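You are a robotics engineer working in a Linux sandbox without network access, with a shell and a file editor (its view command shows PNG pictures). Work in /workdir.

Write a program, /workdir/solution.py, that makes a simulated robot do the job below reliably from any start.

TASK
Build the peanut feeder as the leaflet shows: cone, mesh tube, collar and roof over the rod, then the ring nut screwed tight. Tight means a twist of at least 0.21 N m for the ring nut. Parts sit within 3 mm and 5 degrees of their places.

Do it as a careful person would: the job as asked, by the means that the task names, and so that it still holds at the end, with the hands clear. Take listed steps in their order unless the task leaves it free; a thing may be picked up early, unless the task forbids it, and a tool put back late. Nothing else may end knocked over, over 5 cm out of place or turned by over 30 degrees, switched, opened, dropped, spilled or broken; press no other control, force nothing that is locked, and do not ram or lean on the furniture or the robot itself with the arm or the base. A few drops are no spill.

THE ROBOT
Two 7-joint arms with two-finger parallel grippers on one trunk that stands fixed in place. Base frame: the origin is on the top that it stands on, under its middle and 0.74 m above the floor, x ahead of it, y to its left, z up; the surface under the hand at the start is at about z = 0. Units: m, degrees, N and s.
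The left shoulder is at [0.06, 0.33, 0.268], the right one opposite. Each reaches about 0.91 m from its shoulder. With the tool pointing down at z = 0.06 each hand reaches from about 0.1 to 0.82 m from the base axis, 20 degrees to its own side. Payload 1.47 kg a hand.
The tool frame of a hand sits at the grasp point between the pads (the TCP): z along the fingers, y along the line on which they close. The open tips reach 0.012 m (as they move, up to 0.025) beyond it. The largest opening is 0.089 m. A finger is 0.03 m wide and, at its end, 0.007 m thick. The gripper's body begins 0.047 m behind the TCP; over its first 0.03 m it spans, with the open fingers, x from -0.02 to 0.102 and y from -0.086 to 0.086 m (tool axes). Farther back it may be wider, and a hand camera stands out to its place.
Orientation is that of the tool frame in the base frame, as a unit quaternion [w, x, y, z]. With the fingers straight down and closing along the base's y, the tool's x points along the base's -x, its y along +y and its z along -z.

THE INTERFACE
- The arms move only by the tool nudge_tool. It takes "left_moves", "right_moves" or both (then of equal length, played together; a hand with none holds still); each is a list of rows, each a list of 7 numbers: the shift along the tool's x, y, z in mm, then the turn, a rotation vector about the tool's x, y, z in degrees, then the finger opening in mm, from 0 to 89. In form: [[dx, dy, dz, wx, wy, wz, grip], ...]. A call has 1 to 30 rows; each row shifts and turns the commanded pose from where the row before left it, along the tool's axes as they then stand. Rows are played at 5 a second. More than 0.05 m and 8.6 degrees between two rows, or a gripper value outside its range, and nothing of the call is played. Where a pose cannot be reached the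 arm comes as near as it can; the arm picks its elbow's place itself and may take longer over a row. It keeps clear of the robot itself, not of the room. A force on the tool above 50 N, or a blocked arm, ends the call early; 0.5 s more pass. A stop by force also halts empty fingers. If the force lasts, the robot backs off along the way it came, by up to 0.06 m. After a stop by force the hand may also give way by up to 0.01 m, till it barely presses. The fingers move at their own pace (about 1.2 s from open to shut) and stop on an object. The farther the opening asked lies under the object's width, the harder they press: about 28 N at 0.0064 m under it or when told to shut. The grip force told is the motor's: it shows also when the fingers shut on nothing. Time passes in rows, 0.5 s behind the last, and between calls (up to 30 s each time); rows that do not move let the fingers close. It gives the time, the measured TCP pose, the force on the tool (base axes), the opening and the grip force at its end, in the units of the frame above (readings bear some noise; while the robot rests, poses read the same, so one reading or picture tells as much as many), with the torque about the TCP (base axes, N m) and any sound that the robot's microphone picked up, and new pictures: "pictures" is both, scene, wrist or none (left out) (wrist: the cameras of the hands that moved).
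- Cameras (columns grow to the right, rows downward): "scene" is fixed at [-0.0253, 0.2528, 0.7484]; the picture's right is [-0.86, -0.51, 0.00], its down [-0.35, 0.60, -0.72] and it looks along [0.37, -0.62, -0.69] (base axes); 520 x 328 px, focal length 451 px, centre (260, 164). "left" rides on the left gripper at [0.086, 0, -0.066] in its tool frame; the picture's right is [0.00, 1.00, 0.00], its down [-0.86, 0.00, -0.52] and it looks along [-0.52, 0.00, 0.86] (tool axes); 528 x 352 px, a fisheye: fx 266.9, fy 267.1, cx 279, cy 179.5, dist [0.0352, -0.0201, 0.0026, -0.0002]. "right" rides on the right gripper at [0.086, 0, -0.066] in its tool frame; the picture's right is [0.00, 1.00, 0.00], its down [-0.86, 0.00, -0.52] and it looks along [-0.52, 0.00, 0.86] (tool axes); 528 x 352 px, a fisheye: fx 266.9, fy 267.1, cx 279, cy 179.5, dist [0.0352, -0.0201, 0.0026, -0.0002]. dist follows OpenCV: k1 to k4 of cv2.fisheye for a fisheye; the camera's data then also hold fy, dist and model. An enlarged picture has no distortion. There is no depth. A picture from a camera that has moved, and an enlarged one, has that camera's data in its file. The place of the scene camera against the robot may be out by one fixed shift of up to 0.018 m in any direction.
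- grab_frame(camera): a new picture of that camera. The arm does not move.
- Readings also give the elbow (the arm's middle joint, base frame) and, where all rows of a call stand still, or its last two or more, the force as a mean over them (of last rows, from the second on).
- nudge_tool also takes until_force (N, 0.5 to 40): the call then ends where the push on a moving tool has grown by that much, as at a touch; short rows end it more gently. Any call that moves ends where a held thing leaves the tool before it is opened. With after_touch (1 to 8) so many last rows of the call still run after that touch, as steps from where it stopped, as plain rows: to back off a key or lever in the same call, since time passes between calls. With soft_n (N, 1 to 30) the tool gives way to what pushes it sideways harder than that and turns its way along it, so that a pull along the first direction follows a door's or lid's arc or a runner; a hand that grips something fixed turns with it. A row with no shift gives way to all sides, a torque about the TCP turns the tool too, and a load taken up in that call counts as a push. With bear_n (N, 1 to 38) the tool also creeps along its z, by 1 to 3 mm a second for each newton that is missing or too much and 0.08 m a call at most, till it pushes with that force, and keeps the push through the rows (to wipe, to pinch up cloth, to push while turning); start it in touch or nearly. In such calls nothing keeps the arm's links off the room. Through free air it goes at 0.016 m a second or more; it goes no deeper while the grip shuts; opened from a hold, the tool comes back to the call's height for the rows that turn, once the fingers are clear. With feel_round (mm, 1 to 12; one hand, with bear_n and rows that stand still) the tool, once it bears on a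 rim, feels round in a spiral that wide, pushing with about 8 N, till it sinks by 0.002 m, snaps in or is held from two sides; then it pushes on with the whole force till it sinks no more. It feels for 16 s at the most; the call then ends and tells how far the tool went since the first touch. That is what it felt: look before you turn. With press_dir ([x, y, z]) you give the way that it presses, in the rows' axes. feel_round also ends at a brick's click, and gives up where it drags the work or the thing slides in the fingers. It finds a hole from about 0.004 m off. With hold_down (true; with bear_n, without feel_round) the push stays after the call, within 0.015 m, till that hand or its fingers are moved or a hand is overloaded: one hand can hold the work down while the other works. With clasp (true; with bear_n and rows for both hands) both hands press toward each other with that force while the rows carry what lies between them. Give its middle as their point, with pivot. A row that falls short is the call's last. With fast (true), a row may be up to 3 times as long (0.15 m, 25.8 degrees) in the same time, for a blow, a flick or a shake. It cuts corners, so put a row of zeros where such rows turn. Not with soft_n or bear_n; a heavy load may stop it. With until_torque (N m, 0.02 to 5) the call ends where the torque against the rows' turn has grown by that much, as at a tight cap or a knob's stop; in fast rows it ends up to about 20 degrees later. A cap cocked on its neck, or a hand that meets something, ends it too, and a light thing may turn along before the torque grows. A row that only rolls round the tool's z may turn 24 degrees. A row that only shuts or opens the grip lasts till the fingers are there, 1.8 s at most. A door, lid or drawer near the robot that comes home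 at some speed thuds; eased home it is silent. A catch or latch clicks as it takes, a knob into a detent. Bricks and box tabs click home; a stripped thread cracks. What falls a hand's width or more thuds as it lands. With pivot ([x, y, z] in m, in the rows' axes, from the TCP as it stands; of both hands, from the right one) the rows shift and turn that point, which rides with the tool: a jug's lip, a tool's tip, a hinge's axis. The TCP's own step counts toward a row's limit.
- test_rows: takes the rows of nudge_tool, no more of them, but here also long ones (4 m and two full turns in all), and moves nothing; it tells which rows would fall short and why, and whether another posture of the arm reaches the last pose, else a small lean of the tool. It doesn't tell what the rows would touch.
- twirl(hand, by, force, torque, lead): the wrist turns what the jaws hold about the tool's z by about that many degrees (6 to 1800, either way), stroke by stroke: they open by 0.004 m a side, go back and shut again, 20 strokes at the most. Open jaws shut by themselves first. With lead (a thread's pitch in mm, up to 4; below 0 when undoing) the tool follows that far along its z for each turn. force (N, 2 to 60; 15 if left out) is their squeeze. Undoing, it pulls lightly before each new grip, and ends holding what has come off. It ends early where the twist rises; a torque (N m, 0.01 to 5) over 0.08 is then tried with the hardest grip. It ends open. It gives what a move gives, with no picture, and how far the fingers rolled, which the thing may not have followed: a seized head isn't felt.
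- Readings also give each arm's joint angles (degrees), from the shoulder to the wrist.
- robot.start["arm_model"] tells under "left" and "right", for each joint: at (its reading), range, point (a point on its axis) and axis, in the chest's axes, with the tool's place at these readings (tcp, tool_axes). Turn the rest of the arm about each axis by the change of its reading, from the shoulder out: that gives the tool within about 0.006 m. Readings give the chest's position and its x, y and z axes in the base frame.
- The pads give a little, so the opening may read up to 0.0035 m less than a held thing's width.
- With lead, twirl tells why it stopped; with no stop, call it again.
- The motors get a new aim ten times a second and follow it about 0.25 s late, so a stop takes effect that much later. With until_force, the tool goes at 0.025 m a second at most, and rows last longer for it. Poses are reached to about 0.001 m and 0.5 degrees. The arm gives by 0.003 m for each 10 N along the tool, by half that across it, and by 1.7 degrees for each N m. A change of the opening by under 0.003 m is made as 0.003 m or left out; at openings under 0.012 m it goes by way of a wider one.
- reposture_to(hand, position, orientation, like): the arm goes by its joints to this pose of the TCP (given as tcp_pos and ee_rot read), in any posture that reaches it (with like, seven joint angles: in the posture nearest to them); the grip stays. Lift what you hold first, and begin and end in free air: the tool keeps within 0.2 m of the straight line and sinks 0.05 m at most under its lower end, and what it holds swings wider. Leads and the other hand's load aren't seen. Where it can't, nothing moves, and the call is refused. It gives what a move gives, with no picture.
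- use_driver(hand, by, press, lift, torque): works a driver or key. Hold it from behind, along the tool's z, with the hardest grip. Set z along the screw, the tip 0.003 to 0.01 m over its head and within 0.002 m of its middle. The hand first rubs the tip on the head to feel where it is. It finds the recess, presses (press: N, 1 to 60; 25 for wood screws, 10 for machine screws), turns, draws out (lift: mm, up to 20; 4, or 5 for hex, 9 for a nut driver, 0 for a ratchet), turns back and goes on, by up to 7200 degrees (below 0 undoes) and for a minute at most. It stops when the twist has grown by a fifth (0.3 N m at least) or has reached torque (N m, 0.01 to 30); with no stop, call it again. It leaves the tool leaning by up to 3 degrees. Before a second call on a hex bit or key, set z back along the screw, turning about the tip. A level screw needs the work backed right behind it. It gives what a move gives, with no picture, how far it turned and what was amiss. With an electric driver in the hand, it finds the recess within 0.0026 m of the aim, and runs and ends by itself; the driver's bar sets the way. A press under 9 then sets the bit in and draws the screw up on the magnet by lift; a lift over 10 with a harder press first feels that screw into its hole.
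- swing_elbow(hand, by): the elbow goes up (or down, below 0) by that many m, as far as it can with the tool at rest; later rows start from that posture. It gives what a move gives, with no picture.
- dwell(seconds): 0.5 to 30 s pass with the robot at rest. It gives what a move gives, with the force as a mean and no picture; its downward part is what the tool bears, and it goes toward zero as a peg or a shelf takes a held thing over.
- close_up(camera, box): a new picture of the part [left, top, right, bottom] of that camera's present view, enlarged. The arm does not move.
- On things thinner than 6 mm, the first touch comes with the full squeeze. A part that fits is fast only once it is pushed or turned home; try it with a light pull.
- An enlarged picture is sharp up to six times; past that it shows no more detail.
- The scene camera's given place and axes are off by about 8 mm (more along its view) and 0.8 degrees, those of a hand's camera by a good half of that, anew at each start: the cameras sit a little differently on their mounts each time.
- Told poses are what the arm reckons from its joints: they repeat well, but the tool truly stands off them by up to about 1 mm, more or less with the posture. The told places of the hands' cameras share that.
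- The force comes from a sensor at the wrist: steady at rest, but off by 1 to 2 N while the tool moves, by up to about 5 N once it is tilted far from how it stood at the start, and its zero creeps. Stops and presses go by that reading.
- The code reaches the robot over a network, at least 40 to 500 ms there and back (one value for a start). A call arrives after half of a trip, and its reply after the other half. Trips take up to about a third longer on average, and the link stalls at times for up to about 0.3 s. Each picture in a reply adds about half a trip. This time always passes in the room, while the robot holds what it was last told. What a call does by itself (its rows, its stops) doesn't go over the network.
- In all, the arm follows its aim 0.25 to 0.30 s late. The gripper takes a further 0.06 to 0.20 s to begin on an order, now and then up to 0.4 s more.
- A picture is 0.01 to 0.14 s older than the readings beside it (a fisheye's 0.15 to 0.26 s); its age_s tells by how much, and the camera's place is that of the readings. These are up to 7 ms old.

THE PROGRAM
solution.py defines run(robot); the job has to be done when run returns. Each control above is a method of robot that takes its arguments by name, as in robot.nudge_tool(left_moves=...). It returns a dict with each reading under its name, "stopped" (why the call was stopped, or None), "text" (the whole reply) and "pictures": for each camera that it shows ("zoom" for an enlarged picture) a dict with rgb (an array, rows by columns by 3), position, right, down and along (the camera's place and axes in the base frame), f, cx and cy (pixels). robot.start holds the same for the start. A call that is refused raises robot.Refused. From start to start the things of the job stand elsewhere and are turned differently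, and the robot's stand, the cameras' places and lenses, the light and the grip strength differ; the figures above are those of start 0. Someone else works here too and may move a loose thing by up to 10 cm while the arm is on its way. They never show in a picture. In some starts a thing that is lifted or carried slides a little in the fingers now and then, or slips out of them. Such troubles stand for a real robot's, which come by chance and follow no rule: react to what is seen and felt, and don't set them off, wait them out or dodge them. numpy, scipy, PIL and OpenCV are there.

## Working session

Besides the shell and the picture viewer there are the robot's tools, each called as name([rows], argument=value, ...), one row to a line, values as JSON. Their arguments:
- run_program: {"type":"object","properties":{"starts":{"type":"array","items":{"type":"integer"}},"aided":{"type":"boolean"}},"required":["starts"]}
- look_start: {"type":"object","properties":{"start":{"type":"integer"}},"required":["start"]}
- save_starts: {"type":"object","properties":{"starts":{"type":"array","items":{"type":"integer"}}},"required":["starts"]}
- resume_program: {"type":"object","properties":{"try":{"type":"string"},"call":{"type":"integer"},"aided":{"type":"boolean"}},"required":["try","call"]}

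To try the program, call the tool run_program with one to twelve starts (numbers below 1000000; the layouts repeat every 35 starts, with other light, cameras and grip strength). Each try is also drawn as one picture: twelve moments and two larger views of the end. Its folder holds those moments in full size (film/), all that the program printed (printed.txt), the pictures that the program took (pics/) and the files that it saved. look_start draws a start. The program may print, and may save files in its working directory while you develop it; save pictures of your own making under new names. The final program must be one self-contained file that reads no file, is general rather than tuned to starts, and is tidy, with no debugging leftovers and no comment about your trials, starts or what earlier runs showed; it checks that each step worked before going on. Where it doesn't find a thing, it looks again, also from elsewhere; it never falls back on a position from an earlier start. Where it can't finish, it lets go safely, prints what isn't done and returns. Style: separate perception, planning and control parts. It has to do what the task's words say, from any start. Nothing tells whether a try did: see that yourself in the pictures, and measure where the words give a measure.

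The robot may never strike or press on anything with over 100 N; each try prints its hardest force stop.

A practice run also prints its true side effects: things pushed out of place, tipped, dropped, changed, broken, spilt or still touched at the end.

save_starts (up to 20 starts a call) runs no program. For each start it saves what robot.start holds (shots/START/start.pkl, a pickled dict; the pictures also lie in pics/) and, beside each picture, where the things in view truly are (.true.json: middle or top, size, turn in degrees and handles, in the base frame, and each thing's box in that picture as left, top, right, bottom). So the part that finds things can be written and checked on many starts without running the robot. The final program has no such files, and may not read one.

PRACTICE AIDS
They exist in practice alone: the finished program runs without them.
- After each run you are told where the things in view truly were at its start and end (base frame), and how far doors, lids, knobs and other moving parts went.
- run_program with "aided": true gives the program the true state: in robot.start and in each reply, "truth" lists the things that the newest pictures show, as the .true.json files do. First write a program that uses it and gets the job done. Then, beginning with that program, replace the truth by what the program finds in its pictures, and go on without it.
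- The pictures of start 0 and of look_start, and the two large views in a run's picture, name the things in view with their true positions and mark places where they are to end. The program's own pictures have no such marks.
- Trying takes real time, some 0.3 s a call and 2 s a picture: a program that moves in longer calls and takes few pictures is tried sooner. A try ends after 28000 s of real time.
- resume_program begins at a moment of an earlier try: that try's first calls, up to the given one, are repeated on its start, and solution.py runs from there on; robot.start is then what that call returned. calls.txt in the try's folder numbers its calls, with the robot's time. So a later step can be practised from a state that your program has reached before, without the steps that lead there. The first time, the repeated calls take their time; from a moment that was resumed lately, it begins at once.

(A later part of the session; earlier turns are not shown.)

```bash
cd /workdir && cat src/77_scout.py src/15_parts.py && cat src/00_head.py
```

```text
class Scout:
    """Keeps the room's record of the parts up to date, from where the hand stands."""

    def __init__(self, eyes, room):
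        self.eyes, self.hand, self.room = eyes, eyes.hand, room
        self.close_ups = {}

    def held(self):
        load = self.hand.held
        return [(load.shape, self.hand.frame @ load.seat)] if load else []

    def standing(self, shape, place, doubt):
        """A thing on the table, free to slide and turn, and to tip if it may have fallen."""
        if shape in self.room.upset:
            rise = 0.003 if self.room.in_dish(shape, place) else 0.001
            return Thing([(shape, -shape.height / 2)], place @ Frame(shape.middle), (doubt, doubt, rise, 4, 4, 12))
        turns = (1, 1, 15) if shape is NUT else (0.3, 0.3, 0.01)
        place = Frame(place.p * [1, 1, 0]) if shape is DISH else place
        return Thing(self.room.layers(shape), place, (doubt, doubt, 0.0007, *turns),
                     measured=(DISH, ROD, ROOF) if shape is DISH else None)

    def confirm(self, shape, place, doubt=0.006, anyhow=False):
        """Measure a thing in a close-up, if it is about at `place`, turned as there or `anyhow`."""
        picture = self.eyes.close_up(self.standing(shape, place, doubt).bodies(), doubt + (0.016 if anyhow else 0.004))
        ground = BOWL_FLOOR * self.room.in_dish(shape, place)
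        places = tumbled(picture, shape, place.outer(shape.middle), ground) if anyhow else [place]
        others = self.room.bodies(without=shape) + self.held()
        thing = max((self.standing(shape, place, doubt) for place in places),
                    key=lambda guess: self.eyes.fit([guess], [picture], doubt, others).score)
        place = thing.bodies()[0][1]
        found = thing.matches and (shape is not TUBE or shows_mesh(picture, place))
        if found:
            self.room.places[shape], self.close_ups[shape] = place, picture
        return found

    def check(self, shape, doubt=0.006):
        """Measure a thing whose place is known again, and return that."""
        place, upset = self.room.places[shape], shape in self.room.upset
        if not (self.confirm(shape, place, doubt) or upset and self.confirm(shape, place, doubt, anyhow=True)):
            self.room.lose(shape)
            raise Lost(f"the {shape.name} is not where it was")
        return self.room.places[shape]

    def look(self):
        """Take a picture, and find in it the parts that are missing or have been moved."""
        picture = self.eyes.picture()
        for shape, place in self.held():
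            picture.cover(place.outer(shape.skin(0.002)))
        away = [shape for shape, _ in self.room.stack[1:] + self.held()]
        for shape in (s for s in (DISH, CONE, COLLAR, ROOF, TUBE, NUT) if s not in away):
            layers, spots = self.room.layers(shape), self.room.spots_for(shape, self.hand.arm.foot)
            known, upset = self.room.places.get(shape), shape in self.room.upset
            if known:
                if self.room.in_dish(shape) or known.outer(shape.middle)[2] > shape.reach + 0.005:
                    continue
                gaps = np.linalg.norm(spots - known.outer(shape.middle) * [1, 1, 0], axis=1)
                if next(spot(picture, layers, spots[gaps < 0.012], [round(known.tilt)], upset), [0])[0] > 0.3:
                    continue
                spots = spots[(gaps > 0.012) & (gaps < 0.14)]
            for score, place in itertools.islice(spot(picture, layers, spots, shape.rests[:None if upset else 1], upset), 4):
                if score < (0.55 if known and shape is not TUBE else 0.4) or self.confirm(shape, place, anyhow=upset):
                    break
        return picture

    def calibrate(self, pictures, places):
        """Correct the camera's mount from close-ups of the dish from several sides, and its place in each."""
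        dish = Thing(self.room.stack, Frame(np.mean(places, axis=0) * [1, 1, 0]), (0.02, 0.02, 0.0003, 0.05, 0.05, 0.01))
        shifts = [dish.place.p - place + picture.camera.p - (picture.told @ self.eyes.mount).p
                  for picture, place in zip(pictures, places)]
        fit = self.eyes.fit([dish], pictures, 0.006, self.room.bodies(without=DISH), shifts)
        if not dish.matches:
            return False
        self.eyes.mount, self.eyes.certainty = fit.new_mount, fit.new_certainty
        for shape, picture in self.close_ups.items():
            old_camera, place = picture.camera, self.room.places[shape]
            new_camera = picture.told @ self.eyes.mount
            ray = new_camera.R @ old_camera.inner(place.p)
            thing = self.standing(shape, Frame(new_camera.p + ray * (place.p[2] - new_camera.p[2]) / ray[2], place.R), 0.004)
            self.eyes.fit([thing], [picture], 0.003)
            self.room.places[shape] = thing.place
        return True

    def measure_in_hand(self, picture):
        """The held part as a fitted thing; it may have slid or swung between the pads."""
        load, frame = self.hand.held, self.hand.frame
        gripped = frame @ load.seat @ Frame(load.shape.hold * UP)
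        sideways = 3 if load.shape is NUT else 1
        for drops, swings in (((0, 0.005, 0.01, 0.015), (-4, 4)), ((0, 0.006), range(-120, 121, 12))):
            guesses = [Thing([(load.shape, -load.shape.hold)], Frame(gripped.p - drop * UP, turn(swing * frame.R[:, 1]) @ gripped.R),
                             (0.003, 0.0005, 0.003, sideways, 4, sideways), frame.R)
                       for drop in drops for swing in swings]
            best = max(guesses, key=lambda guess: self.eyes.fit([guess], [picture], 0.006).score)
            if best.matches:
                return best
        raise Trouble(f"the {load.shape.name} does not show in the hand as it should")

    def measure_over_rod(self):
        """Measure how the held part sits in the hand, and where the rod is; only the wide tube can do without that."""
        load = self.hand.held
        picture = self.eyes.close_up(self.held(), 0.035)
        part, feeder = self.measure_in_hand(picture), self.standing(DISH, self.room.places[DISH], 0.002)
        self.eyes.fit([part, feeder], [picture], 0.005)
        load.seat = self.hand.frame.inverse() @ part.bodies()[0][1]
        if feeder.match > 0.25:
            self.room.places[DISH] = feeder.place
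        elif feeder.share_in_view > 0.2 or load.shape is not TUBE:
            raise Trouble("the rod does not show where it should")

    def measure_on_feeder(self, part, height):
        """The place of a part that should be on the rod, or None if it does not show there."""
        feeder = self.standing(DISH, self.room.places[DISH], 0.004)
        feeder.layers = [layer for layer in feeder.layers if layer[0] is not part]
        seated, loose = [(part, feeder.place @ Frame(height * UP))], self.room.bodies(without=DISH)
        picture = self.eyes.close_up(seated + feeder.bodies(), 0.008)
        self.eyes.fit([feeder], [picture], 0.006, seated + loose)
        if not feeder.matches:
            self.room.lose(DISH)
            raise Lost("the dish is not where it was")
        self.room.places[DISH] = feeder.place
        top = Thing([(part, 0.0)], feeder.place @ Frame(height * UP), (0.004, 0.004, 0.0015, 2, 2, 15 if part is NUT else 0.01))
        if part is NUT:
            picture = self.eyes.close_up(top.bodies(), 0.01)
            top.place = best_turned(picture, part, top.place)
        self.eyes.fit([top], [picture], 0.005, feeder.bodies()[1:] + loose)
        return top.place if top.match > 0.3 else None
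class Handle:
    """Where the fingers can take a part: between two heights on its axis, where it is `width` wide (in mm).

    They close on a "round" piece, on a ring's "rim" or "faces", or on both sides of a thin "shell",
    and they stay higher than `floor` above the table.
    """

    def __init__(self, low, high, width, kind="round", floor=0.4):
        self.span, self.width, self.kind, self.floor = np.array([low, high]) / 1000, width / 1000, kind, floor / 1000

    def closing(self, place):
        """The line along which the fingers have to close, or None if any level one will do."""
        if self.kind in ("rim", "faces"):
            return place.R[:, int(self.kind == "faces")]
        if place.on_end:
            return None
        across = unit(np.cross(UP, place.R[:, 2]))
        return np.cross(across, UP) if self.kind == "shell" else across


class Part(Shape):
    """A shape that goes over the rod, till its foot is at the height `seat`.

    It goes there held by one of its `handles`, best with the hand leaning by `lean`.
    The `spare` handles serve to move or turn it when it lies badly.
    """

    def __init__(self, *shape, seat, lean, handles, spare=(), **more):
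        super().__init__(*shape, **more)
        self.seat, self.lean, self.handles, self.spare = seat / 1000, lean, list(handles), list(spare)
        self.hold = self.handles[0].span.mean()


class Mesh(Part):
    """A tube that can be seen through, but for a solid band at each end."""
    BAND, GOOD_MATCH = 0.007, 0.3

    def rims(self):
        return itertools.product((self.bore, self.radius), (0, self.BAND, self.height - self.BAND, self.height))

    def shows(self, eye, points):
        spokes, view = points * [1, 1, 0], eye - points
        outside = np.linalg.norm(spokes, axis=1) > (self.bore + self.radius) / 2
        upper = (points[:, 2] + 0.001) % (self.height - self.BAND) > self.BAND / 2
        return (outside == (np.sum(view * spokes, axis=1) > 0)) | (upper == (view[:, 2] > 0))


DISH = Part("dish", "green", [(46, 0), (54, 14.7)], [((0, 0, 12), (0, 0, 1), 70, 2)],
            seat=0, lean=0, handles=[Handle(154, 158, 6, floor=152)])
ROD = Shape("rod", "steel", [(3, 0), (3, 157), (2, 158)])
CONE = Part("cone", "yellow", [(23, 0), (23, 2), (9, 18), (9, 33)], bore=3.5, rests=(0, 113, 180),
            seat=4, lean=35, handles=[Handle(21, 33, 18)], spare=[Handle(0, 2, 46)])
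TUBE = Mesh("mesh tube", "steel", [(27.4, 0), (27.4, 55), (27.4, 110)], bore=25.4, rests=(0, 90),
            seat=4, lean=20, handles=[Handle(94, 110, 56)])
COLLAR = Part("collar", "black", [(23, 0), (25, 8), (29, 8), (29, 12), (9, 12), (9, 24)], bore=3.5,
              rests=(0, 90, 147, 180), seat=106, lean=10, handles=[Handle(14, 24, 18)], spare=[Handle(8, 12, 58)])
ROOF = Part("roof", "green", [(56, 0), (56, 1.8), (12, 20), (12, 36)], bore=3.5, rests=(0, 142, 180),
            seat=114, lean=5, handles=[Handle(22, 36, 24)], spare=[Handle(0, 2, 2.5, "shell")])
NUT = Part("ring nut", "brass", [(9, 0), (9, 12)], [((0, 0, 23.5), (0, 1, 0), 12.25, 2.75)], rests=(104, 0),
           seat=154, lean=15, handles=[Handle(23, 24, 30, "rim"), Handle(22, 36, 5.5, "faces")])
PARTS = (CONE, TUBE, COLLAR, ROOF, NUT)

BOWL_RADIUS, BOWL_HEIGHT, BOWL_FLOOR = *DISH.profile[-1], 0.005
RING_THICKNESS, RING_WIDTH = 0.0055, 0.03
THREAD_PITCH = 0.001
THREAD_LENGTH = 0.004
"""Build the peanut feeder: cone, mesh tube, collar and roof over the rod, then the ring nut.

The right arm does the work and sees with its own camera; the left arm is parked.
Lengths are in metres and angles in degrees unless a name says otherwise.
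"""
import itertools
from dataclasses import dataclass, field

import cv2
import numpy as np
from scipy.spatial.transform import Rotation

UP = np.array([0.0, 0.0, 1.0])
FISHEYE_FIELD = 1.05


class Trouble(Exception):
    """A step did not work; its caller may look again and retry."""


class NoWay(Trouble):
    """The arm has no safe way to any of the poses asked."""


class Lost(Trouble):
    """A thing is not at the place where it was taken to be."""


class GiveUp(Exception):
    """The job cannot be finished."""


# ----------------------------------------------------------------------------------------------
# Geometry
# ----------------------------------------------------------------------------------------------

def unit(v):
    return v / (np.linalg.norm(v, axis=-1, keepdims=True) + 1e-12)


def wrap(angle, half=180.0):
    return (angle + half) % (2 * half) - half


def heading(angle):
    return np.array([np.cos(np.radians(angle)), np.sin(np.radians(angle)), 0.0])


def bearing(v):
    return np.degrees(np.arctan2(v[..., 1], v[..., 0]))


def turn(vector):
    """Rotation matrix of a rotation vector in degrees."""
    return Rotation.from_rotvec(vector, degrees=True).as_matrix()


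def angle_between(a, b):
    return np.degrees(np.arctan2(np.linalg.norm(np.cross(a, b)), np.dot(a, b)))


def ramp(x, low, high):
    """0 at `low`, 1 at `high`, linear between."""
    return np.clip((x - low) / (high - low), 0.0, 1.0)


def circle(radius, axis, count):
    """Points round the origin, about an axis that is square to x."""
    a = np.linspace(0, 2 * np.pi, count, endpoint=False)
    return radius * (np.outer(np.cos(a), [1, 0, 0]) + np.outer(np.sin(a), np.cross(axis, [1, 0, 0])))


@dataclass
class Frame:
    """A rigid placement: origin and axes."""
    p: np.ndarray
    R: np.ndarray = field(default_factory=lambda: np.eye(3))

    def __matmul__(self, other):
        return Frame(self.outer(other.p), self.R @ other.R)

    def inverse(self):
        return Frame(-self.p @ self.R, self.R.T)

    def outer(self, points):
        return np.asarray(points) @ self.R.T + self.p

    def inner(self, points):
        return (np.asarray(points) - self.p) @ self.R

    def shifted(self, shift):
        return Frame(self.p + shift, self.R)

    @property
    def tilt(self):
        return angle_between(self.R[:, 2], UP)

    @property
    def on_end(self):
        return abs(self.R[2, 2]) > 0.9
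```

```bash
cd /workdir && cat dev/dbg.py; ls runs | tail -30; cat runs/051_start711/printed.txt | tail -40
```

```text
# ---------------- dev wrapper: logs calls, fits and plans to files
import pickle, time, os, traceback, sys
np.set_printoptions(precision=4,suppress=True,linewidth=200)
_NAMES={'feeder dish':DISH,'feeder cone':CONE,'mesh tube':TUBE,'tube collar':COLLAR,'feeder roof':ROOF,'ring nut':NUT}
_L=dict(log=[],txt=[],truth={},fits=[],t0=time.process_time())
def _say(*a): _L['txt'].append('[%d] '%(len(_L['log'])-1)+' '.join(str(x) for x in a))
def _mm(v): return np.round(1000*np.array(v),1).tolist()
class _Logged:
    def __init__(s,robot): s._r=robot; s.start=robot.start; s.Refused=robot.Refused; _L['log'].append(('start',{},robot.start))
    def __getattr__(s,name):
        def call(**kw):
            r=getattr(s._r,name)(**kw); _L['log'].append((name,kw,r))
            if r.get('time',0)>_L.get('limit',1500) and not _L.get('over'): _L['over']=1; raise GiveUp('practice time limit')
            if r.get('truth'): _L['truth']={_NAMES[t['name']]:t for t in r['truth'] if t['name'] in _NAMES}
            if 'right_tcp_pos' in r and name not in('grab_frame','close_up'):
                f=sys._getframe(1); who=[]
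                while f and len(who)<3:
                    if f.f_code.co_name not in('send','follow','line','w','call'): who.append(f.f_code.co_name)
                    f=f.f_back
                rows=kw.get('right_moves') or kw.get('left_moves') or []
                snd=[l[:80] for l in r['text'].split('\n') if 'sound' in l.lower() or 'heard' in l.lower()]
                _say('  ',name[:5],'<'.join(who),len(rows),{k:v for k,v in kw.items() if k in('until_force','bear_n','until_torque','feel_round')} or '','t',r['time'],'p',_mm(r['right_tcp_pos']),'F',r['right_contact_force'],'Tz',r['right_ft_torque'][2],'w',_mm(r['right_grip_width']),(r['stopped'] or '')[:150],snd or '')
            return r
        return call
def _terr(shape,place):
    t=_L['truth'].get(shape)
    if not t: return ''
    c=place.outer((0.079 if shape is DISH else .0195 if shape is NUT else shape.height/2)*UP)
    return 'err %s tilt %.1f/%s'%(_mm(c-t['centre']),place.tilt,t['tilt'])+(' yaw %.0f/%s'%(bearing(place.R[:,0]),t['yaw']) if shape is NUT else '')
def _wrap(cls,name,after):
    f=getattr(cls,name)
    def w(s,*a,**k):
        r=f(s,*a,**k); after(s,r,*a,**k); return r
    setattr(cls,name,w)
_f0=Eyes.fit
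def _fit(s,things,pictures,reach,obstacles=(),shifts=()):
    who=sys._getframe(1).f_code.co_name; F=lambda f:(f.p.copy(),f.R.copy())
    rec=dict(idx=len(_L['log'])-1,who=who,things=[([(a.name,h) for a,h in t.layers],F(t.place),t.doubt,t.axes,t.measured and [m.name for m in t.measured]) for t in things],
      pics=[(p._idx,np.packbits(p.free>.5)) for p in pictures],reach=reach,obs=[(a.name,F(f)) for a,f in obstacles],mount=F(s.mount),cert=s.certainty,wood=s.wood,gains=s.gains)
    rec["shifts"]=shifts; r=_f0(s,things,pictures,reach,obstacles,shifts); rec['out']=[(F(t.place),t.match) for t in things]; _L['fits'].append(rec)
    for t in things if who not in('<lambda>',) or sys._getframe(2).f_code.co_name=='confirm' else ():
        sh,pl=t.bodies()[0]; _say('fit',who,sh.name,_mm(pl.p),'match %.2f'%t.match,_terr(sh,pl))
    if who=='calibrate' and len(pictures)>1: _say('mount',_mm(r.new_mount.p),Rotation.from_matrix(r.new_mount.R).as_rotvec(degrees=True).round(2),'sd',(np.sqrt(np.diag(np.linalg.inv(r.new_certainty)))*np.repeat([1000,57.3],3)).round(2))
    return r
Eyes.fit=_fit
_wrap(Eyes,'develop',lambda s,r,*a:setattr(r,'_idx',len(_L['log'])-1))
def _route(s,r,q,start,stretches,costs,load,touching=()):
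    n=r.number; _L['q']=r.postures[-1] if r.corners is None else s.play(q,np.vstack([start,r.corners])[None],load)[0][0]
    _say('route to',(r.stretch[0]*[1000,1000,1000,1,1,1]).round().tolist(),'cost %.1f min %.1f total %.1f'%(costs[n],costs.min(),r.cost),'JOINTS %s'%np.degrees(np.vstack([q,r.postures])).round().astype(int).tolist() if r.corners is None else '','cpu %.0f'%(time.process_time()-_L['t0']))
_wrap(Planner,'route',_route)
_wrap(Mover,'travel',lambda s,r,*a,**k:_say('arrived; joint miss %.0f'%np.degrees(np.abs(s.hand.q-_L['q']).max()),np.degrees(s.hand.q).round()))
_wrap(Job,'map_room',lambda s,r,*a:_say('room',round(s.room.right_wall,3),round(s.room.front_wall,3),[(l.foot.p[:2].round(3).tolist(),round(bearing(l.foot.R[:,0]))) for l in s.room.leaflets]))
_print=print
def print(*a): _say('PRINT',*a); _print(*a)
_run=run
def run(robot):
    try: _run(_Logged(robot))
    except Exception: _say(traceback.format_exc()); _print(traceback.format_exc()[-400:])
    finally:
        _say('cpu %.0f'%(time.process_time()-_L['t0']))
        _L.get('room') and pickle.dump(_L['room'],open('room.pkl','wb')); pickle.dump(_L['log'],open('log.pkl','wb')); pickle.dump(_L['fits'],open('fits.pkl','wb')); open('dbg.txt','w').write('\n'.join(_L['txt'])+'\n')
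_r1=Planner.route
def _r2(s,q,start,stretches,costs,load,touching=()):
    try: return _r1(s,q,start,stretches,costs,load,touching)
    except NoWay:
        _say('NOWAY from',start.round(3),np.degrees(q).round(),'min cost %.1f'%costs.min(),stretches[costs.argmin(),0].round(3))
        r=s.room; F=lambda f:(f.p,f.R)
        _L.setdefault('noway',[]).append(dict(q=q,start=start,stretches=stretches,costs=costs,load=(load.opening,load.shape and load.shape.name,load.seat and F(load.seat)),touching=[t.name for t in touching],
          walls=(r.right_wall,r.front_wall),leaflets=[(F(l.foot),l.half_width) for l in r.leaflets],bare=r.bare,places={k.name:F(v) for k,v in r.places.items()},stack=[(a.name,h) for a,h in r.stack]))
        pickle.dump(_L['noway'][:6],open('noway.pkl','wb')); raise
Planner.route=_r2
045_start110
045_start113
045_start117
045_start119
045_start122
045_start124
045_start127
045_start132
045_start134
045_start139
046_start22
047_start127
047_start152
047_start154
047_start162
047_start164
047_start197
050_start164
051_start197
051_start701
051_start704
051_start707
051_start709
051_start711
051_start715
051_start718
051_start721
051_start724
051_start726
051_start730
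Trying again to put on the cone: the cone slipped out of the fingers.
Trying again to put on the cone: the hand did not get through (stopped in row 6 (right hand): the force on the tool changed by as much as was asked; the commanded pose now lies on the row's line, as far along as the tool got).
Trying again to put on the cone: the hand did not get through (stopped in row 6 (right hand): the force on the tool changed by as much as was asked; the commanded pose now lies on the row's line, as far along as the tool got).
Trying again to put on the cone: the fingers missed the cone.
Trying again to put on the cone: the hand did not get through (stopped in row 6 (right hand): the force on the tool changed by as much as was asked; the commanded pose now lies on the row's line, as far along as the tool got).
Trying again to put on the cone: the dish is not where it was.
Trying again to put on the cone: the cone slipped out of the fingers.
Trying again to put on the roof: the roof slipped out of the fingers.
Trying again to put on the ring nut: the ring nut slipped out of the fingers.
Trying again to tighten the nut: the nut has jammed above the roof.
Trying again to tighten the nut: the nut has jammed above the roof.
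Trying again to tighten the nut: the nut has jammed above the roof.
Trying again to tighten the nut: the nut has jammed above the roof.
Trying again to tighten the nut: the nut has jammed above the roof.
The feeder is built; the nut was tightened with 0.39 N m.
```

```bash
cd /workdir && for r in runs/051_* runs/047_* runs/045_*; do echo "== $r: $(grep 'fit measure_on_feeder ring nut' $r/dbg.txt | sed -E 's/.*\[[-0-9.]+, [-0-9.]+, ([-0-9.]+)\] match ([0-9.]+).*/\1/' | tr '\n' ' ') | dish $(grep 'fit measure_on_feeder dish' $r/dbg.txt | tail -3| sed -E 's/.*\[[-0-9.]+, [-0-9.]+, ([-0-9.]+)\] match ([0-9.]+).*/\1/' | tr '\n' ' ') | roof $(grep 'fit measure_on_feeder roof' $r/dbg.txt | sed -E 's/.*\[[-0-9.]+, [-0-9.]+, ([-0-9.]+)\] match ([0-9.]+).*/\1/' | tr '\n' ' ') | rolls $(grep -c 'roll<run_down' $r/dbg.txt)"; done
```

```text
== runs/051_start197: 154.4 153.7  | dish -0.0 0.1 0.1  | roof 114.0  | rolls 7
== runs/051_start701: 154.7 153.5 152.1 151.9  | dish 0.1 -0.0 0.1  | roof 113.8  | rolls 33
== runs/051_start704: 154.5 153.3 151.5 152.1  | dish 0.1 0.1 0.1  | roof 113.8  | rolls 35
== runs/051_start707: 154.5 153.4 151.3 151.4  | dish 0.0 -0.2 -0.2  | roof 114.0  | rolls 33
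== runs/051_start709: 155.1 153.1 152.2 152.1  | dish 0.3 0.3 0.2  | roof 114.8  | rolls 33
== runs/051_start711: 154.1 153.0 151.0 151.6 151.6 151.4 151.7 151.7 151.6 151.8 151.7 151.6 151.7 151.7 151.5 152.0 151.8 151.7 151.9  | dish -0.3 -0.1 -0.1  | roof 113.6  | rolls 38
== runs/051_start715: 154.9 153.7 151.8 152.0  | dish 0.0 0.1 0.3  | roof 113.9  | rolls 33
== runs/051_start718: 154.5 153.4 151.4 151.5  | dish 0.1 0.1 -0.2  | roof 113.7  | rolls 33
== runs/051_start721: 154.8 153.6 151.6 151.6  | dish 0.3 -0.0 0.1  | roof 113.9  | rolls 32
== runs/051_start724: 154.0 152.8 151.5 151.5  | dish -0.2 0.1 -0.0  | roof 113.8  | rolls 33
== runs/051_start726: 154.3 154.2 154.4 154.9 153.9 151.5 152.1  | dish 0.5 0.0 0.5  | roof 113.8  | rolls 33
== runs/051_start730: 154.4 153.7 152.0 151.8  | dish 0.4 0.3 0.3  | roof 113.9  | rolls 33
== runs/047_start127: 154.8 153.3 151.1 151.6  | dish -0.1 0.0 0.1  | roof 114.3  | rolls 34
== runs/047_start152: 154.8 153.3 151.7 151.8  | dish 0.2 0.0 0.2  | roof 114.1  | rolls 34
== runs/047_start154: 154.2 153.0 151.7 151.5  | dish -0.3 -0.1 0.2  | roof 113.9  | rolls 33
== runs/047_start162: 154.1 153.5 151.0 151.6  | dish -0.1 -0.3 -0.2  | roof 112.8  | rolls 32
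== runs/047_start164: 153.3 153.9 154.1  | dish -0.6 -0.1 0.0  | roof 113.4  | rolls 0
== runs/047_start197:  | dish  | roof  | rolls 0
== runs/045_start105: 154.4 153.4 151.4 151.5  | dish -0.1 -0.3 -0.2  | roof 113.9  | rolls 35
== runs/045_start107: 154.1 153.2 151.3 151.4  | dish -0.2 -0.1 -0.3  | roof 113.7  | rolls 35
== runs/045_start110: 154.5 153.6 151.5 151.9  | dish 0.2 0.0 0.1  | roof 113.6  | rolls 35
== runs/045_start113: 154.6 153.3 151.4 151.8  | dish 0.0 -0.1 0.2  | roof 114.2  | rolls 33
== runs/045_start117: 154.5 152.9 152.0 151.9  | dish 0.3 0.1 0.2  | roof 114.4  | rolls 33
== runs/045_start119: 154.5 153.3 151.9 151.5  | dish -0.1 0.2 0.0  | roof 113.9  | rolls 33
== runs/045_start122: 154.7 152.9 151.9 151.7  | dish 0.2 -0.1 -0.1  | roof 113.5  | rolls 33
== runs/045_start124: 154.4 153.4 152.1 151.5  | dish 0.1 0.2 -0.1  | roof 114.2  | rolls 35
== runs/045_start127: 154.4 153.0 153.2 152.0 152.2 151.3 150.7 150.8  | dish -0.3 -0.2 -0.0  | roof 114.1  | rolls 44
== runs/045_start132: 154.4 153.3 151.6 151.6  | dish 0.1 0.1 0.1  | roof 113.7  | rolls 35
== runs/045_start134: 154.4 153.5 151.5 151.7  | dish 0.1 -0.1 -0.2  | roof 113.4  | rolls 35
== runs/045_start139: 154.2 153.3 151.1 151.3  | dish -0.2 -0.3 -0.1  | roof 113.5  | rolls 35
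```

```bash
cd /workdir && grep -n -E "measure_on_feeder|run_down|PRINT" runs/051_start711/dbg.txt | tail -120 | cut -c1-220
```

```text
584:[379]    nudge roll<run_down<screw_on 8  t 768.0 p [372.5, -166.3, 187.7] F [-1.5, 0.4, 0.0] Tz 0.02 w 40.0  
585:[380]    nudge go<take_ring<run_down 1 {'until_force': 8} t 768.9 p [371.9, -167.2, 189.8] F [-1.4, -0.3, 0.0] Tz 0.01 w 40.0  
586:[381]    nudge set_fingers<take_ring<run_down 1  t 770.4 p [372.3, -166.9, 190.1] F [-0.3, 0.9, 0.5] Tz 0.01 w 29.9  
587:[382]    nudge roll<run_down<screw_on 8 {'bear_n': 5, 'until_torque': 0.08} t 774.0 p [373.0, -166.9, 189.8] F [0.6, -0.4, 4.7] Tz 0.02 w 29.9  
588:[383]    nudge set_fingers<run_down<screw_on 1  t 775.7 p [373.0, -167.0, 189.7] F [-1.0, -0.3, -0.5] Tz 0.01 w 39.5  
589:[385]    nudge roll<run_down<screw_on 8  t 778.2 p [372.2, -166.8, 187.2] F [-1.6, -0.5, -0.4] Tz 0.01 w 39.5  
590:[386]    nudge go<take_ring<run_down 1 {'until_force': 8} t 779.1 p [372.3, -167.3, 189.8] F [-1.1, -0.4, -0.2] Tz 0.01 w 39.5  
591:[387]    nudge set_fingers<take_ring<run_down 1  t 781.0 p [372.5, -167.1, 189.7] F [0.3, 0.4, -0.1] Tz 0.02 w 5.7  
592:[388]    nudge roll<run_down<screw_on 8 {'bear_n': 5, 'until_torque': 0.08} t 783.3 p [373.1, -167.1, 189.8] F [-2.6, 0.3, 5.9] Tz 0.04 w 5.7  
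593:[389]    nudge set_fingers<run_down<screw_on 1  t 785.2 p [373.1, -167.1, 189.7] F [-1.6, -0.4, -0.4] Tz 0.01 w 40.0  
594:[391]    nudge roll<run_down<screw_on 8  t 787.8 p [372.5, -167.4, 186.8] F [-1.0, -0.2, -0.5] Tz 0.01 w 40.0  
595:[392]    nudge go<take_ring<run_down 1 {'until_force': 8} t 788.7 p [372.8, -167.0, 189.9] F [-1.7, -0.1, -0.2] Tz 0.01 w 40.0  
596:[393]    nudge set_fingers<take_ring<run_down 1  t 790.2 p [372.6, -167.0, 189.8] F [-2.5, -0.9, 0.1] Tz 0.01 w 29.9  
597:[394]    nudge roll<run_down<screw_on 8 {'bear_n': 5, 'until_torque': 0.08} t 792.9 p [373.7, -166.1, 189.6] F [0.1, -0.5, 3.3] Tz 0.04 w 29.9  
598:[395]    nudge set_fingers<run_down<screw_on 1  t 794.1 p [372.5, -166.5, 186.9] F [-1.3, -0.2, 0.5] Tz 0.01 w 39.5  
599:[397]    nudge roll<run_down<screw_on 8  t 796.8 p [372.2, -166.7, 187.0] F [-1.5, 0.0, -0.2] Tz 0.01 w 39.5  
600:[398]    nudge go<take_ring<run_down 1 {'until_force': 8} t 797.7 p [372.6, -167.3, 189.7] F [-1.5, 0.0, -0.4] Tz 0.01 w 39.5  
601:[399]    nudge set_fingers<take_ring<run_down 1  t 799.4 p [372.9, -166.9, 189.6] F [-0.5, 0.4, -0.4] Tz 0.02 w 5.7  
602:[400]    nudge roll<run_down<screw_on 8 {'bear_n': 5, 'until_torque': 0.08} t 801.7 p [373.3, -167.1, 189.0] F [-0.9, -1.8, 4.1] Tz 0.03 w 5.7  
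603:[401]    nudge set_fingers<run_down<screw_on 1  t 803.6 p [373.4, -167.2, 188.9] F [-1.7, -0.1, -0.2] Tz 0.01 w 40.0  
604:[403]    nudge roll<run_down<screw_on 8  t 806.1 p [373.0, -166.9, 186.7] F [-1.2, 0.1, -0.3] Tz 0.01 w 40.0  
605:[404]    nudge go<take_ring<run_down 1 {'until_force': 8} t 807.0 p [372.4, -166.9, 189.1] F [-1.8, -0.3, -0.6] Tz 0.01 w 40.0  
606:[405]    nudge set_fingers<take_ring<run_down 1  t 808.5 p [372.6, -166.5, 189.3] F [-0.7, 0.9, 0.0] Tz 0.01 w 29.9  
607:[406]    nudge roll<run_down<screw_on 8 {'bear_n': 5, 'until_torque': 0.08} t 811.2 p [373.9, -167.0, 189.0] F [-0.2, -0.4, 4.9] Tz 0.04 w 29.9  
608:[407]    nudge set_fingers<run_down<screw_on 1  t 812.8 p [373.9, -167.1, 188.9] F [-1.6, 0.1, -0.3] Tz 0.01 w 39.5  
609:[409]    nudge roll<run_down<screw_on 8  t 815.3 p [372.2, -166.8, 186.8] F [-1.4, 0.1, 0.1] Tz 0.01 w 39.5  
610:[410]    nudge go<take_ring<run_down 1 {'until_force': 8} t 816.2 p [372.3, -166.9, 188.5] F [-1.2, -0.1, -0.1] Tz 0.02 w 39.5  
611:[411]    nudge set_fingers<take_ring<run_down 1  t 817.9 p [372.2, -167.0, 188.7] F [-1.5, -0.4, 0.8] Tz 0.03 w 5.7  
612:[412]    nudge roll<run_down<screw_on 8 {'bear_n': 5, 'until_torque': 0.08} t 820.2 p [373.3, -166.9, 188.7] F [0.4, -1.5, 3.5] Tz 0.02 w 5.7  
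613:[413]    nudge set_fingers<run_down<screw_on 1  t 821.9 p [373.5, -167.0, 188.6] F [-1.4, 0.3, -0.1] Tz 0.0 w 40.0  
614:[415]    nudge roll<run_down<screw_on 8  t 824.5 p [372.1, -167.3, 186.3] F [-1.9, -0.2, -0.7] Tz 0.01 w 40.0  
615:[416]    nudge go<take_ring<run_down 1 {'until_force': 8} t 825.4 p [372.6, -166.7, 188.6] F [-1.7, 0.1, -0.5] Tz 0.01 w 40.0  
616:[417]    nudge set_fingers<take_ring<run_down 1  t 826.9 p [372.4, -166.8, 188.8] F [-2.9, -1.1, 0.1] Tz 0.0 w 29.9  
617:[418]    nudge roll<run_down<screw_on 8 {'bear_n': 5, 'until_torque': 0.08} t 830.4 p [374.5, -166.9, 188.0] F [-0.6, -0.9, 5.1] Tz 0.03 w 29.9  
618:[419]    nudge set_fingers<run_down<screw_on 1  t 832.1 p [374.5, -166.9, 188.0] F [-1.3, -0.1, -0.2] Tz 0.0 w 39.5  
619:[421]    nudge roll<run_down<screw_on 8  t 834.6 p [372.5, -167.0, 185.0] F [-1.2, 0.1, -0.2] Tz 0.01 w 39.5  
620:[422]    nudge go<take_ring<run_down 1 {'until_force': 8} t 835.5 p [372.3, -167.1, 188.5] F [-1.9, -0.1, -0.4] Tz 0.01 w 39.5  
621:[423]    nudge set_fingers<take_ring<run_down 1  t 837.2 p [372.8, -166.6, 188.3] F [-2.0, -0.7, -0.8] Tz 0.03 w 5.7  
622:[424]    nudge roll<run_down<screw_on 8 {'bear_n': 5, 'until_torque': 0.08} t 839.5 p [374.7, -166.7, 188.1] F [0.6, -1.2, 4.3] Tz 0.04 w 5.7  
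623:[425]    nudge set_fingers<run_down<screw_on 1  t 841.5 p [374.8, -166.8, 188.0] F [-1.4, -0.4, -0.4] Tz 0.0 w 40.0  
624:[427]    nudge roll<run_down<screw_on 8  t 844.0 p [372.7, -166.7, 185.0] F [-1.4, -0.2, -0.5] Tz 0.01 w 40.0  
625:[428]    nudge go<take_ring<run_down 1 {'until_force': 8} t 844.9 p [372.4, -167.2, 188.4] F [-1.4, -0.2, -0.3] Tz 0.0 w 40.0  
626:[429]    nudge set_fingers<take_ring<run_down 1  t 846.4 p [372.6, -167.1, 188.5] F [-0.4, 0.7, -0.3] Tz 0.0 w 29.9  
627:[430]    nudge roll<run_down<screw_on 8 {'bear_n': 5, 'until_torque': 0.08} t 849.9 p [374.5, -166.8, 188.1] F [1.1, -0.6, 4.8] Tz 0.04 w 29.9  
628:[431]    nudge set_fingers<run_down<screw_on 1  t 851.7 p [374.5, -166.8, 188.0] F [-1.3, 0.1, -0.2] Tz 0.01 w 39.5  
629:[433]    nudge roll<run_down<screw_on 8  t 854.2 p [372.1, -167.2, 185.1] F [-1.1, 0.0, -0.5] Tz 0.01 w 39.5  
630:[434]    nudge go<take_ring<run_down 1 {'until_force': 8} t 855.1 p [372.8, -166.7, 188.1] F [-1.0, -0.2, -0.3] Tz 0.01 w 39.5  
631:[435]    nudge set_fingers<take_ring<run_down 1  t 856.8 p [372.6, -166.9, 187.8] F [-1.9, -1.1, -0.3] Tz 0.0 w 5.7  
632:[436]    nudge roll<run_down<screw_on 8 {'bear_n': 5, 'until_torque': 0.08} t 859.9 p [374.4, -166.5, 187.6] F [-0.6, -1.3, 4.6] Tz 0.04 w 5.7  
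633:[437]    nudge set_fingers<run_down<screw_on 1  t 861.8 p [374.5, -166.6, 187.5] F [-1.7, 0.1, -0.3] Tz 0.0 w 40.0  
634:[439]    nudge roll<run_down<screw_on 8  t 864.4 p [373.0, -166.5, 183.7] F [-0.8, -0.4, -0.2] Tz 0.02 w 40.0  
635:[440]    nudge go<take_ring<run_down 1 {'until_force': 8} t 865.4 p [372.5, -167.7, 188.7] F [-1.2, -0.2, -0.1] Tz 0.01 w 40.0  
636:[441]    nudge set_fingers<take_ring<run_down 1  t 867.1 p [371.9, -166.7, 188.7] F [-0.3, 1.2, 0.2] Tz 0.02 w 29.9  
637:[442]    nudge roll<run_down<screw_on 8 {'bear_n': 5, 'until_torque': 0.08} t 869.3 p [373.1, -167.9, 188.5] F [-2.7, -0.8, 0.6] Tz -0.03 w 29.9 stopped in row 6 (right hand): the torque grew by the amount asked; the
638:[443]    nudge set_fingers<run_down<screw_on 1  t 870.6 p [373.6, -167.5, 188.5] F [-1.5, -0.1, -0.5] Tz 0.01 w 39.5  
643:[446] fit measure_on_feeder dish [372.5, -170.8, -0.4] match 0.92 
644:[447] fit measure_on_feeder ring nut [372.7, -171.5, 151.0] match 0.71 
684:[484] fit measure_on_feeder dish [373.5, -171.4, -0.4] match 0.82 
685:[485] fit measure_on_feeder ring nut [373.8, -172.4, 151.6] match 0.65 
686:[485] PRINT Trying again to tighten the nut: the nut has jammed above the roof.
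690:[487] fit measure_on_feeder dish [373.3, -171.3, -0.4] match 0.84 
691:[488] fit measure_on_feeder ring nut [373.4, -172.4, 151.6] match 0.65 
695:[491]    nudge go<meet_ring<run_down 6  t 934.9 p [373.6, -173.0, 229.8] F [-0.9, 0.2, -0.8] Tz 0.01 w 40.0  
696:[492]    nudge go<take_ring<run_down 4 {'until_force': 8} t 937.2 p [373.7, -172.4, 190.7] F [-1.0, -0.4, -0.3] Tz 0.02 w 40.0  
697:[493]    nudge set_fingers<take_ring<run_down 1  t 939.3 p [373.6, -172.4, 190.5] F [-1.6, -0.3, -0.3] Tz 0.03 w 5.7  
698:[494]    nudge roll<run_down<screw_on 5 {'bear_n': 5, 'until_torque': 0.08} t 940.7 p [374.3, -172.1, 190.6] F [-1.5, -1.5, 0.4] Tz 0.04 w 5.7 stopped in row 4 (right hand): the torque grew by the amount asked; the c
699:[495]    nudge set_fingers<run_down<screw_on 1  t 942.2 p [374.2, -172.1, 190.6] F [-1.2, -0.2, -0.2] Tz 0.01 w 40.0  
704:[498] fit measure_on_feeder dish [374.8, -171.3, -0.3] match 0.85 
705:[499] fit measure_on_feeder ring nut [374.8, -172.0, 151.4] match 0.71 
734:[525] fit measure_on_feeder dish [375.5, -172.0, -0.4] match 0.88 
735:[526] fit measure_on_feeder ring nut [376.3, -173.0, 151.7] match 0.70 
736:[526] PRINT Trying again to tighten the nut: the nut has jammed above the roof.
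740:[528] fit measure_on_feeder dish [375.7, -172.2, -0.4] match 0.87 
741:[529] fit measure_on_feeder ring nut [376.4, -173.2, 151.7] match 0.72 
745:[532]    nudge go<meet_ring<run_down 1  t 990.8 p [376.0, -173.8, 230.0] F [-1.7, 0.0, -0.6] Tz 0.01 w 40.0  
746:[533]    nudge go<take_ring<run_down 4 {'until_force': 8} t 993.3 p [376.4, -172.7, 190.2] F [-1.3, 0.0, -0.1] Tz 0.01 w 40.0  
747:[534]    nudge set_fingers<take_ring<run_down 1  t 995.0 p [376.4, -172.7, 190.2] F [-1.4, 0.0, -0.1] Tz -0.02 w 5.7  
748:[535]    nudge roll<run_down<screw_on 8 {'bear_n': 5, 'until_torque': 0.08} t 996.4 p [378.3, -172.3, 190.3] F [-2.8, -1.3, 1.1] Tz 0.02 w 5.7 stopped in row 3 (right hand): the torque grew by the amount asked; the c
749:[536]    nudge set_fingers<run_down<screw_on 1  t 997.9 p [378.6, -171.9, 190.3] F [-1.5, 0.3, -0.5] Tz 0.01 w 40.0  
754:[539] fit measure_on_feeder dish [377.6, -171.7, -0.3] match 0.86 
755:[540] fit measure_on_feeder ring nut [378.2, -172.6, 151.6] match 0.70 
777:[559] fit measure_on_feeder dish [378.0, -171.3, -0.3] match 0.84 
778:[560] fit measure_on_feeder ring nut [378.7, -172.4, 151.8] match 0.66 
779:[560] PRINT Trying again to tighten the nut: the nut has jammed above the roof.
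783:[562] fit measure_on_feeder dish [378.3, -171.2, -0.3] match 0.87 
784:[563] fit measure_on_feeder ring nut [378.7, -172.2, 151.7] match 0.68 
788:[566]    nudge go<meet_ring<run_down 5  t 1036.1 p [378.6, -171.9, 229.9] F [-1.5, -0.1, 0.2] Tz 0.01 w 40.0  
789:[567]    nudge go<take_ring<run_down 4 {'until_force': 8} t 1038.4 p [378.5, -172.7, 190.4] F [-1.3, -0.2, 0.0] Tz 0.02 w 40.0  
790:[568]    nudge set_fingers<take_ring<run_down 1  t 1040.1 p [378.4, -172.6, 190.3] F [-1.2, 0.2, 0.1] Tz 0.01 w 5.7  
791:[569]    nudge roll<run_down<screw_on 6 {'bear_n': 5, 'until_torque': 0.08} t 1041.3 p [379.6, -172.4, 190.4] F [-2.1, -0.6, -0.2] Tz 0.01 w 5.7 stopped in row 3 (right hand): the torque grew by the amount asked; the
792:[570]    nudge set_fingers<run_down<screw_on 1  t 1042.8 p [379.6, -172.4, 190.4] F [-1.3, -0.1, -0.7] Tz 0.0 w 40.0  
797:[573] fit measure_on_feeder dish [379.1, -170.9, -0.3] match 0.86 
798:[574] fit measure_on_feeder ring nut [379.4, -171.9, 151.6] match 0.67 
826:[599] fit measure_on_feeder dish [379.6, -170.8, -0.3] match 0.87 
827:[600] fit measure_on_feeder ring nut [380.5, -171.6, 151.7] match 0.74 
828:[600] PRINT Trying again to tighten the nut: the nut has jammed above the roof.
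832:[602] fit measure_on_feeder dish [379.3, -170.4, -0.4] match 0.87 
833:[603] fit measure_on_feeder ring nut [380.2, -171.4, 151.7] match 0.71 
837:[606]    nudge go<meet_ring<run_down 1  t 1089.1 p [379.9, -171.7, 230.4] F [-1.3, -0.5, -0.6] Tz 0.01 w 40.0  
838:[607]    nudge go<take_ring<run_down 5 {'until_force': 8} t 1091.4 p [380.6, -170.8, 189.8] F [-1.4, -0.3, -0.4] Tz 0.01 w 40.0  
839:[608]    nudge set_fingers<take_ring<run_down 1  t 1092.9 p [380.6, -171.0, 189.7] F [-1.7, -0.9, -0.5] Tz 0.0 w 5.7  
840:[609]    nudge roll<run_down<screw_on 8 {'bear_n': 5, 'until_torque': 0.08} t 1094.2 p [382.0, -170.0, 189.5] F [-2.5, -0.9, 0.1] Tz 0.02 w 5.7 stopped in row 4 (right hand): the torque grew by the amount asked; the 
841:[610]    nudge set_fingers<run_down<screw_on 1  t 1095.7 p [382.0, -170.0, 189.5] F [-1.9, -0.2, -0.3] Tz 0.01 w 40.0  
846:[613] fit measure_on_feeder dish [381.2, -169.3, -0.5] match 0.84 
847:[614] fit measure_on_feeder ring nut [381.8, -170.2, 151.5] match 0.67 
869:[633] fit measure_on_feeder dish [381.9, -169.6, -0.1] match 0.83 
870:[634] fit measure_on_feeder ring nut [382.5, -170.5, 152.0] match 0.68 
871:[634] PRINT Trying again to tighten the nut: the nut has jammed above the roof.
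875:[636] fit measure_on_feeder dish [382.0, -169.1, -0.3] match 0.84 
876:[637] fit measure_on_feeder ring nut [382.5, -170.2, 151.8] match 0.66 
880:[640]    nudge go<meet_ring<run_down 4  t 1134.1 p [383.0, -170.0, 230.2] F [-1.9, -0.4, -0.6] Tz 0.01 w 40.0  
881:[641]    nudge go<take_ring<run_down 4 {'until_force': 8} t 1136.4 p [383.0, -170.5, 191.0] F [-1.6, -0.4, -0.5] Tz 0.02 w 40.0  
882:[642]    nudge set_fingers<take_ring<run_down 1  t 1138.1 p [382.9, -170.7, 191.0] F [-1.8, -1.0, -0.5] Tz -0.01 w 5.7  
883:[643]    nudge roll<run_down<screw_on 6 {'bear_n': 5, 'until_torque': 0.08} t 1139.6 p [383.4, -169.8, 190.9] F [-3.0, -0.4, 0.4] Tz -0.03 w 5.7 stopped in row 3 (right hand): the torque grew by the amount asked; the
884:[644]    nudge set_fingers<run_down<screw_on 1  t 1141.1 p [383.6, -170.0, 190.9] F [-1.8, -0.3, -0.5] Tz 0.02 w 40.0  
889:[647] fit measure_on_feeder dish [383.3, -168.7, -0.1] match 0.86 
890:[648] fit measure_on_feeder ring nut [383.4, -169.7, 151.7] match 0.75 
919:[674] fit measure_on_feeder dish [382.0, -168.1, -0.1] match 0.87 
920:[675] fit measure_on_feeder ring nut [383.1, -168.7, 151.9] match 0.71 
921:[675] PRINT The feeder is built; the nut was tightened with 0.39 N m.
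```

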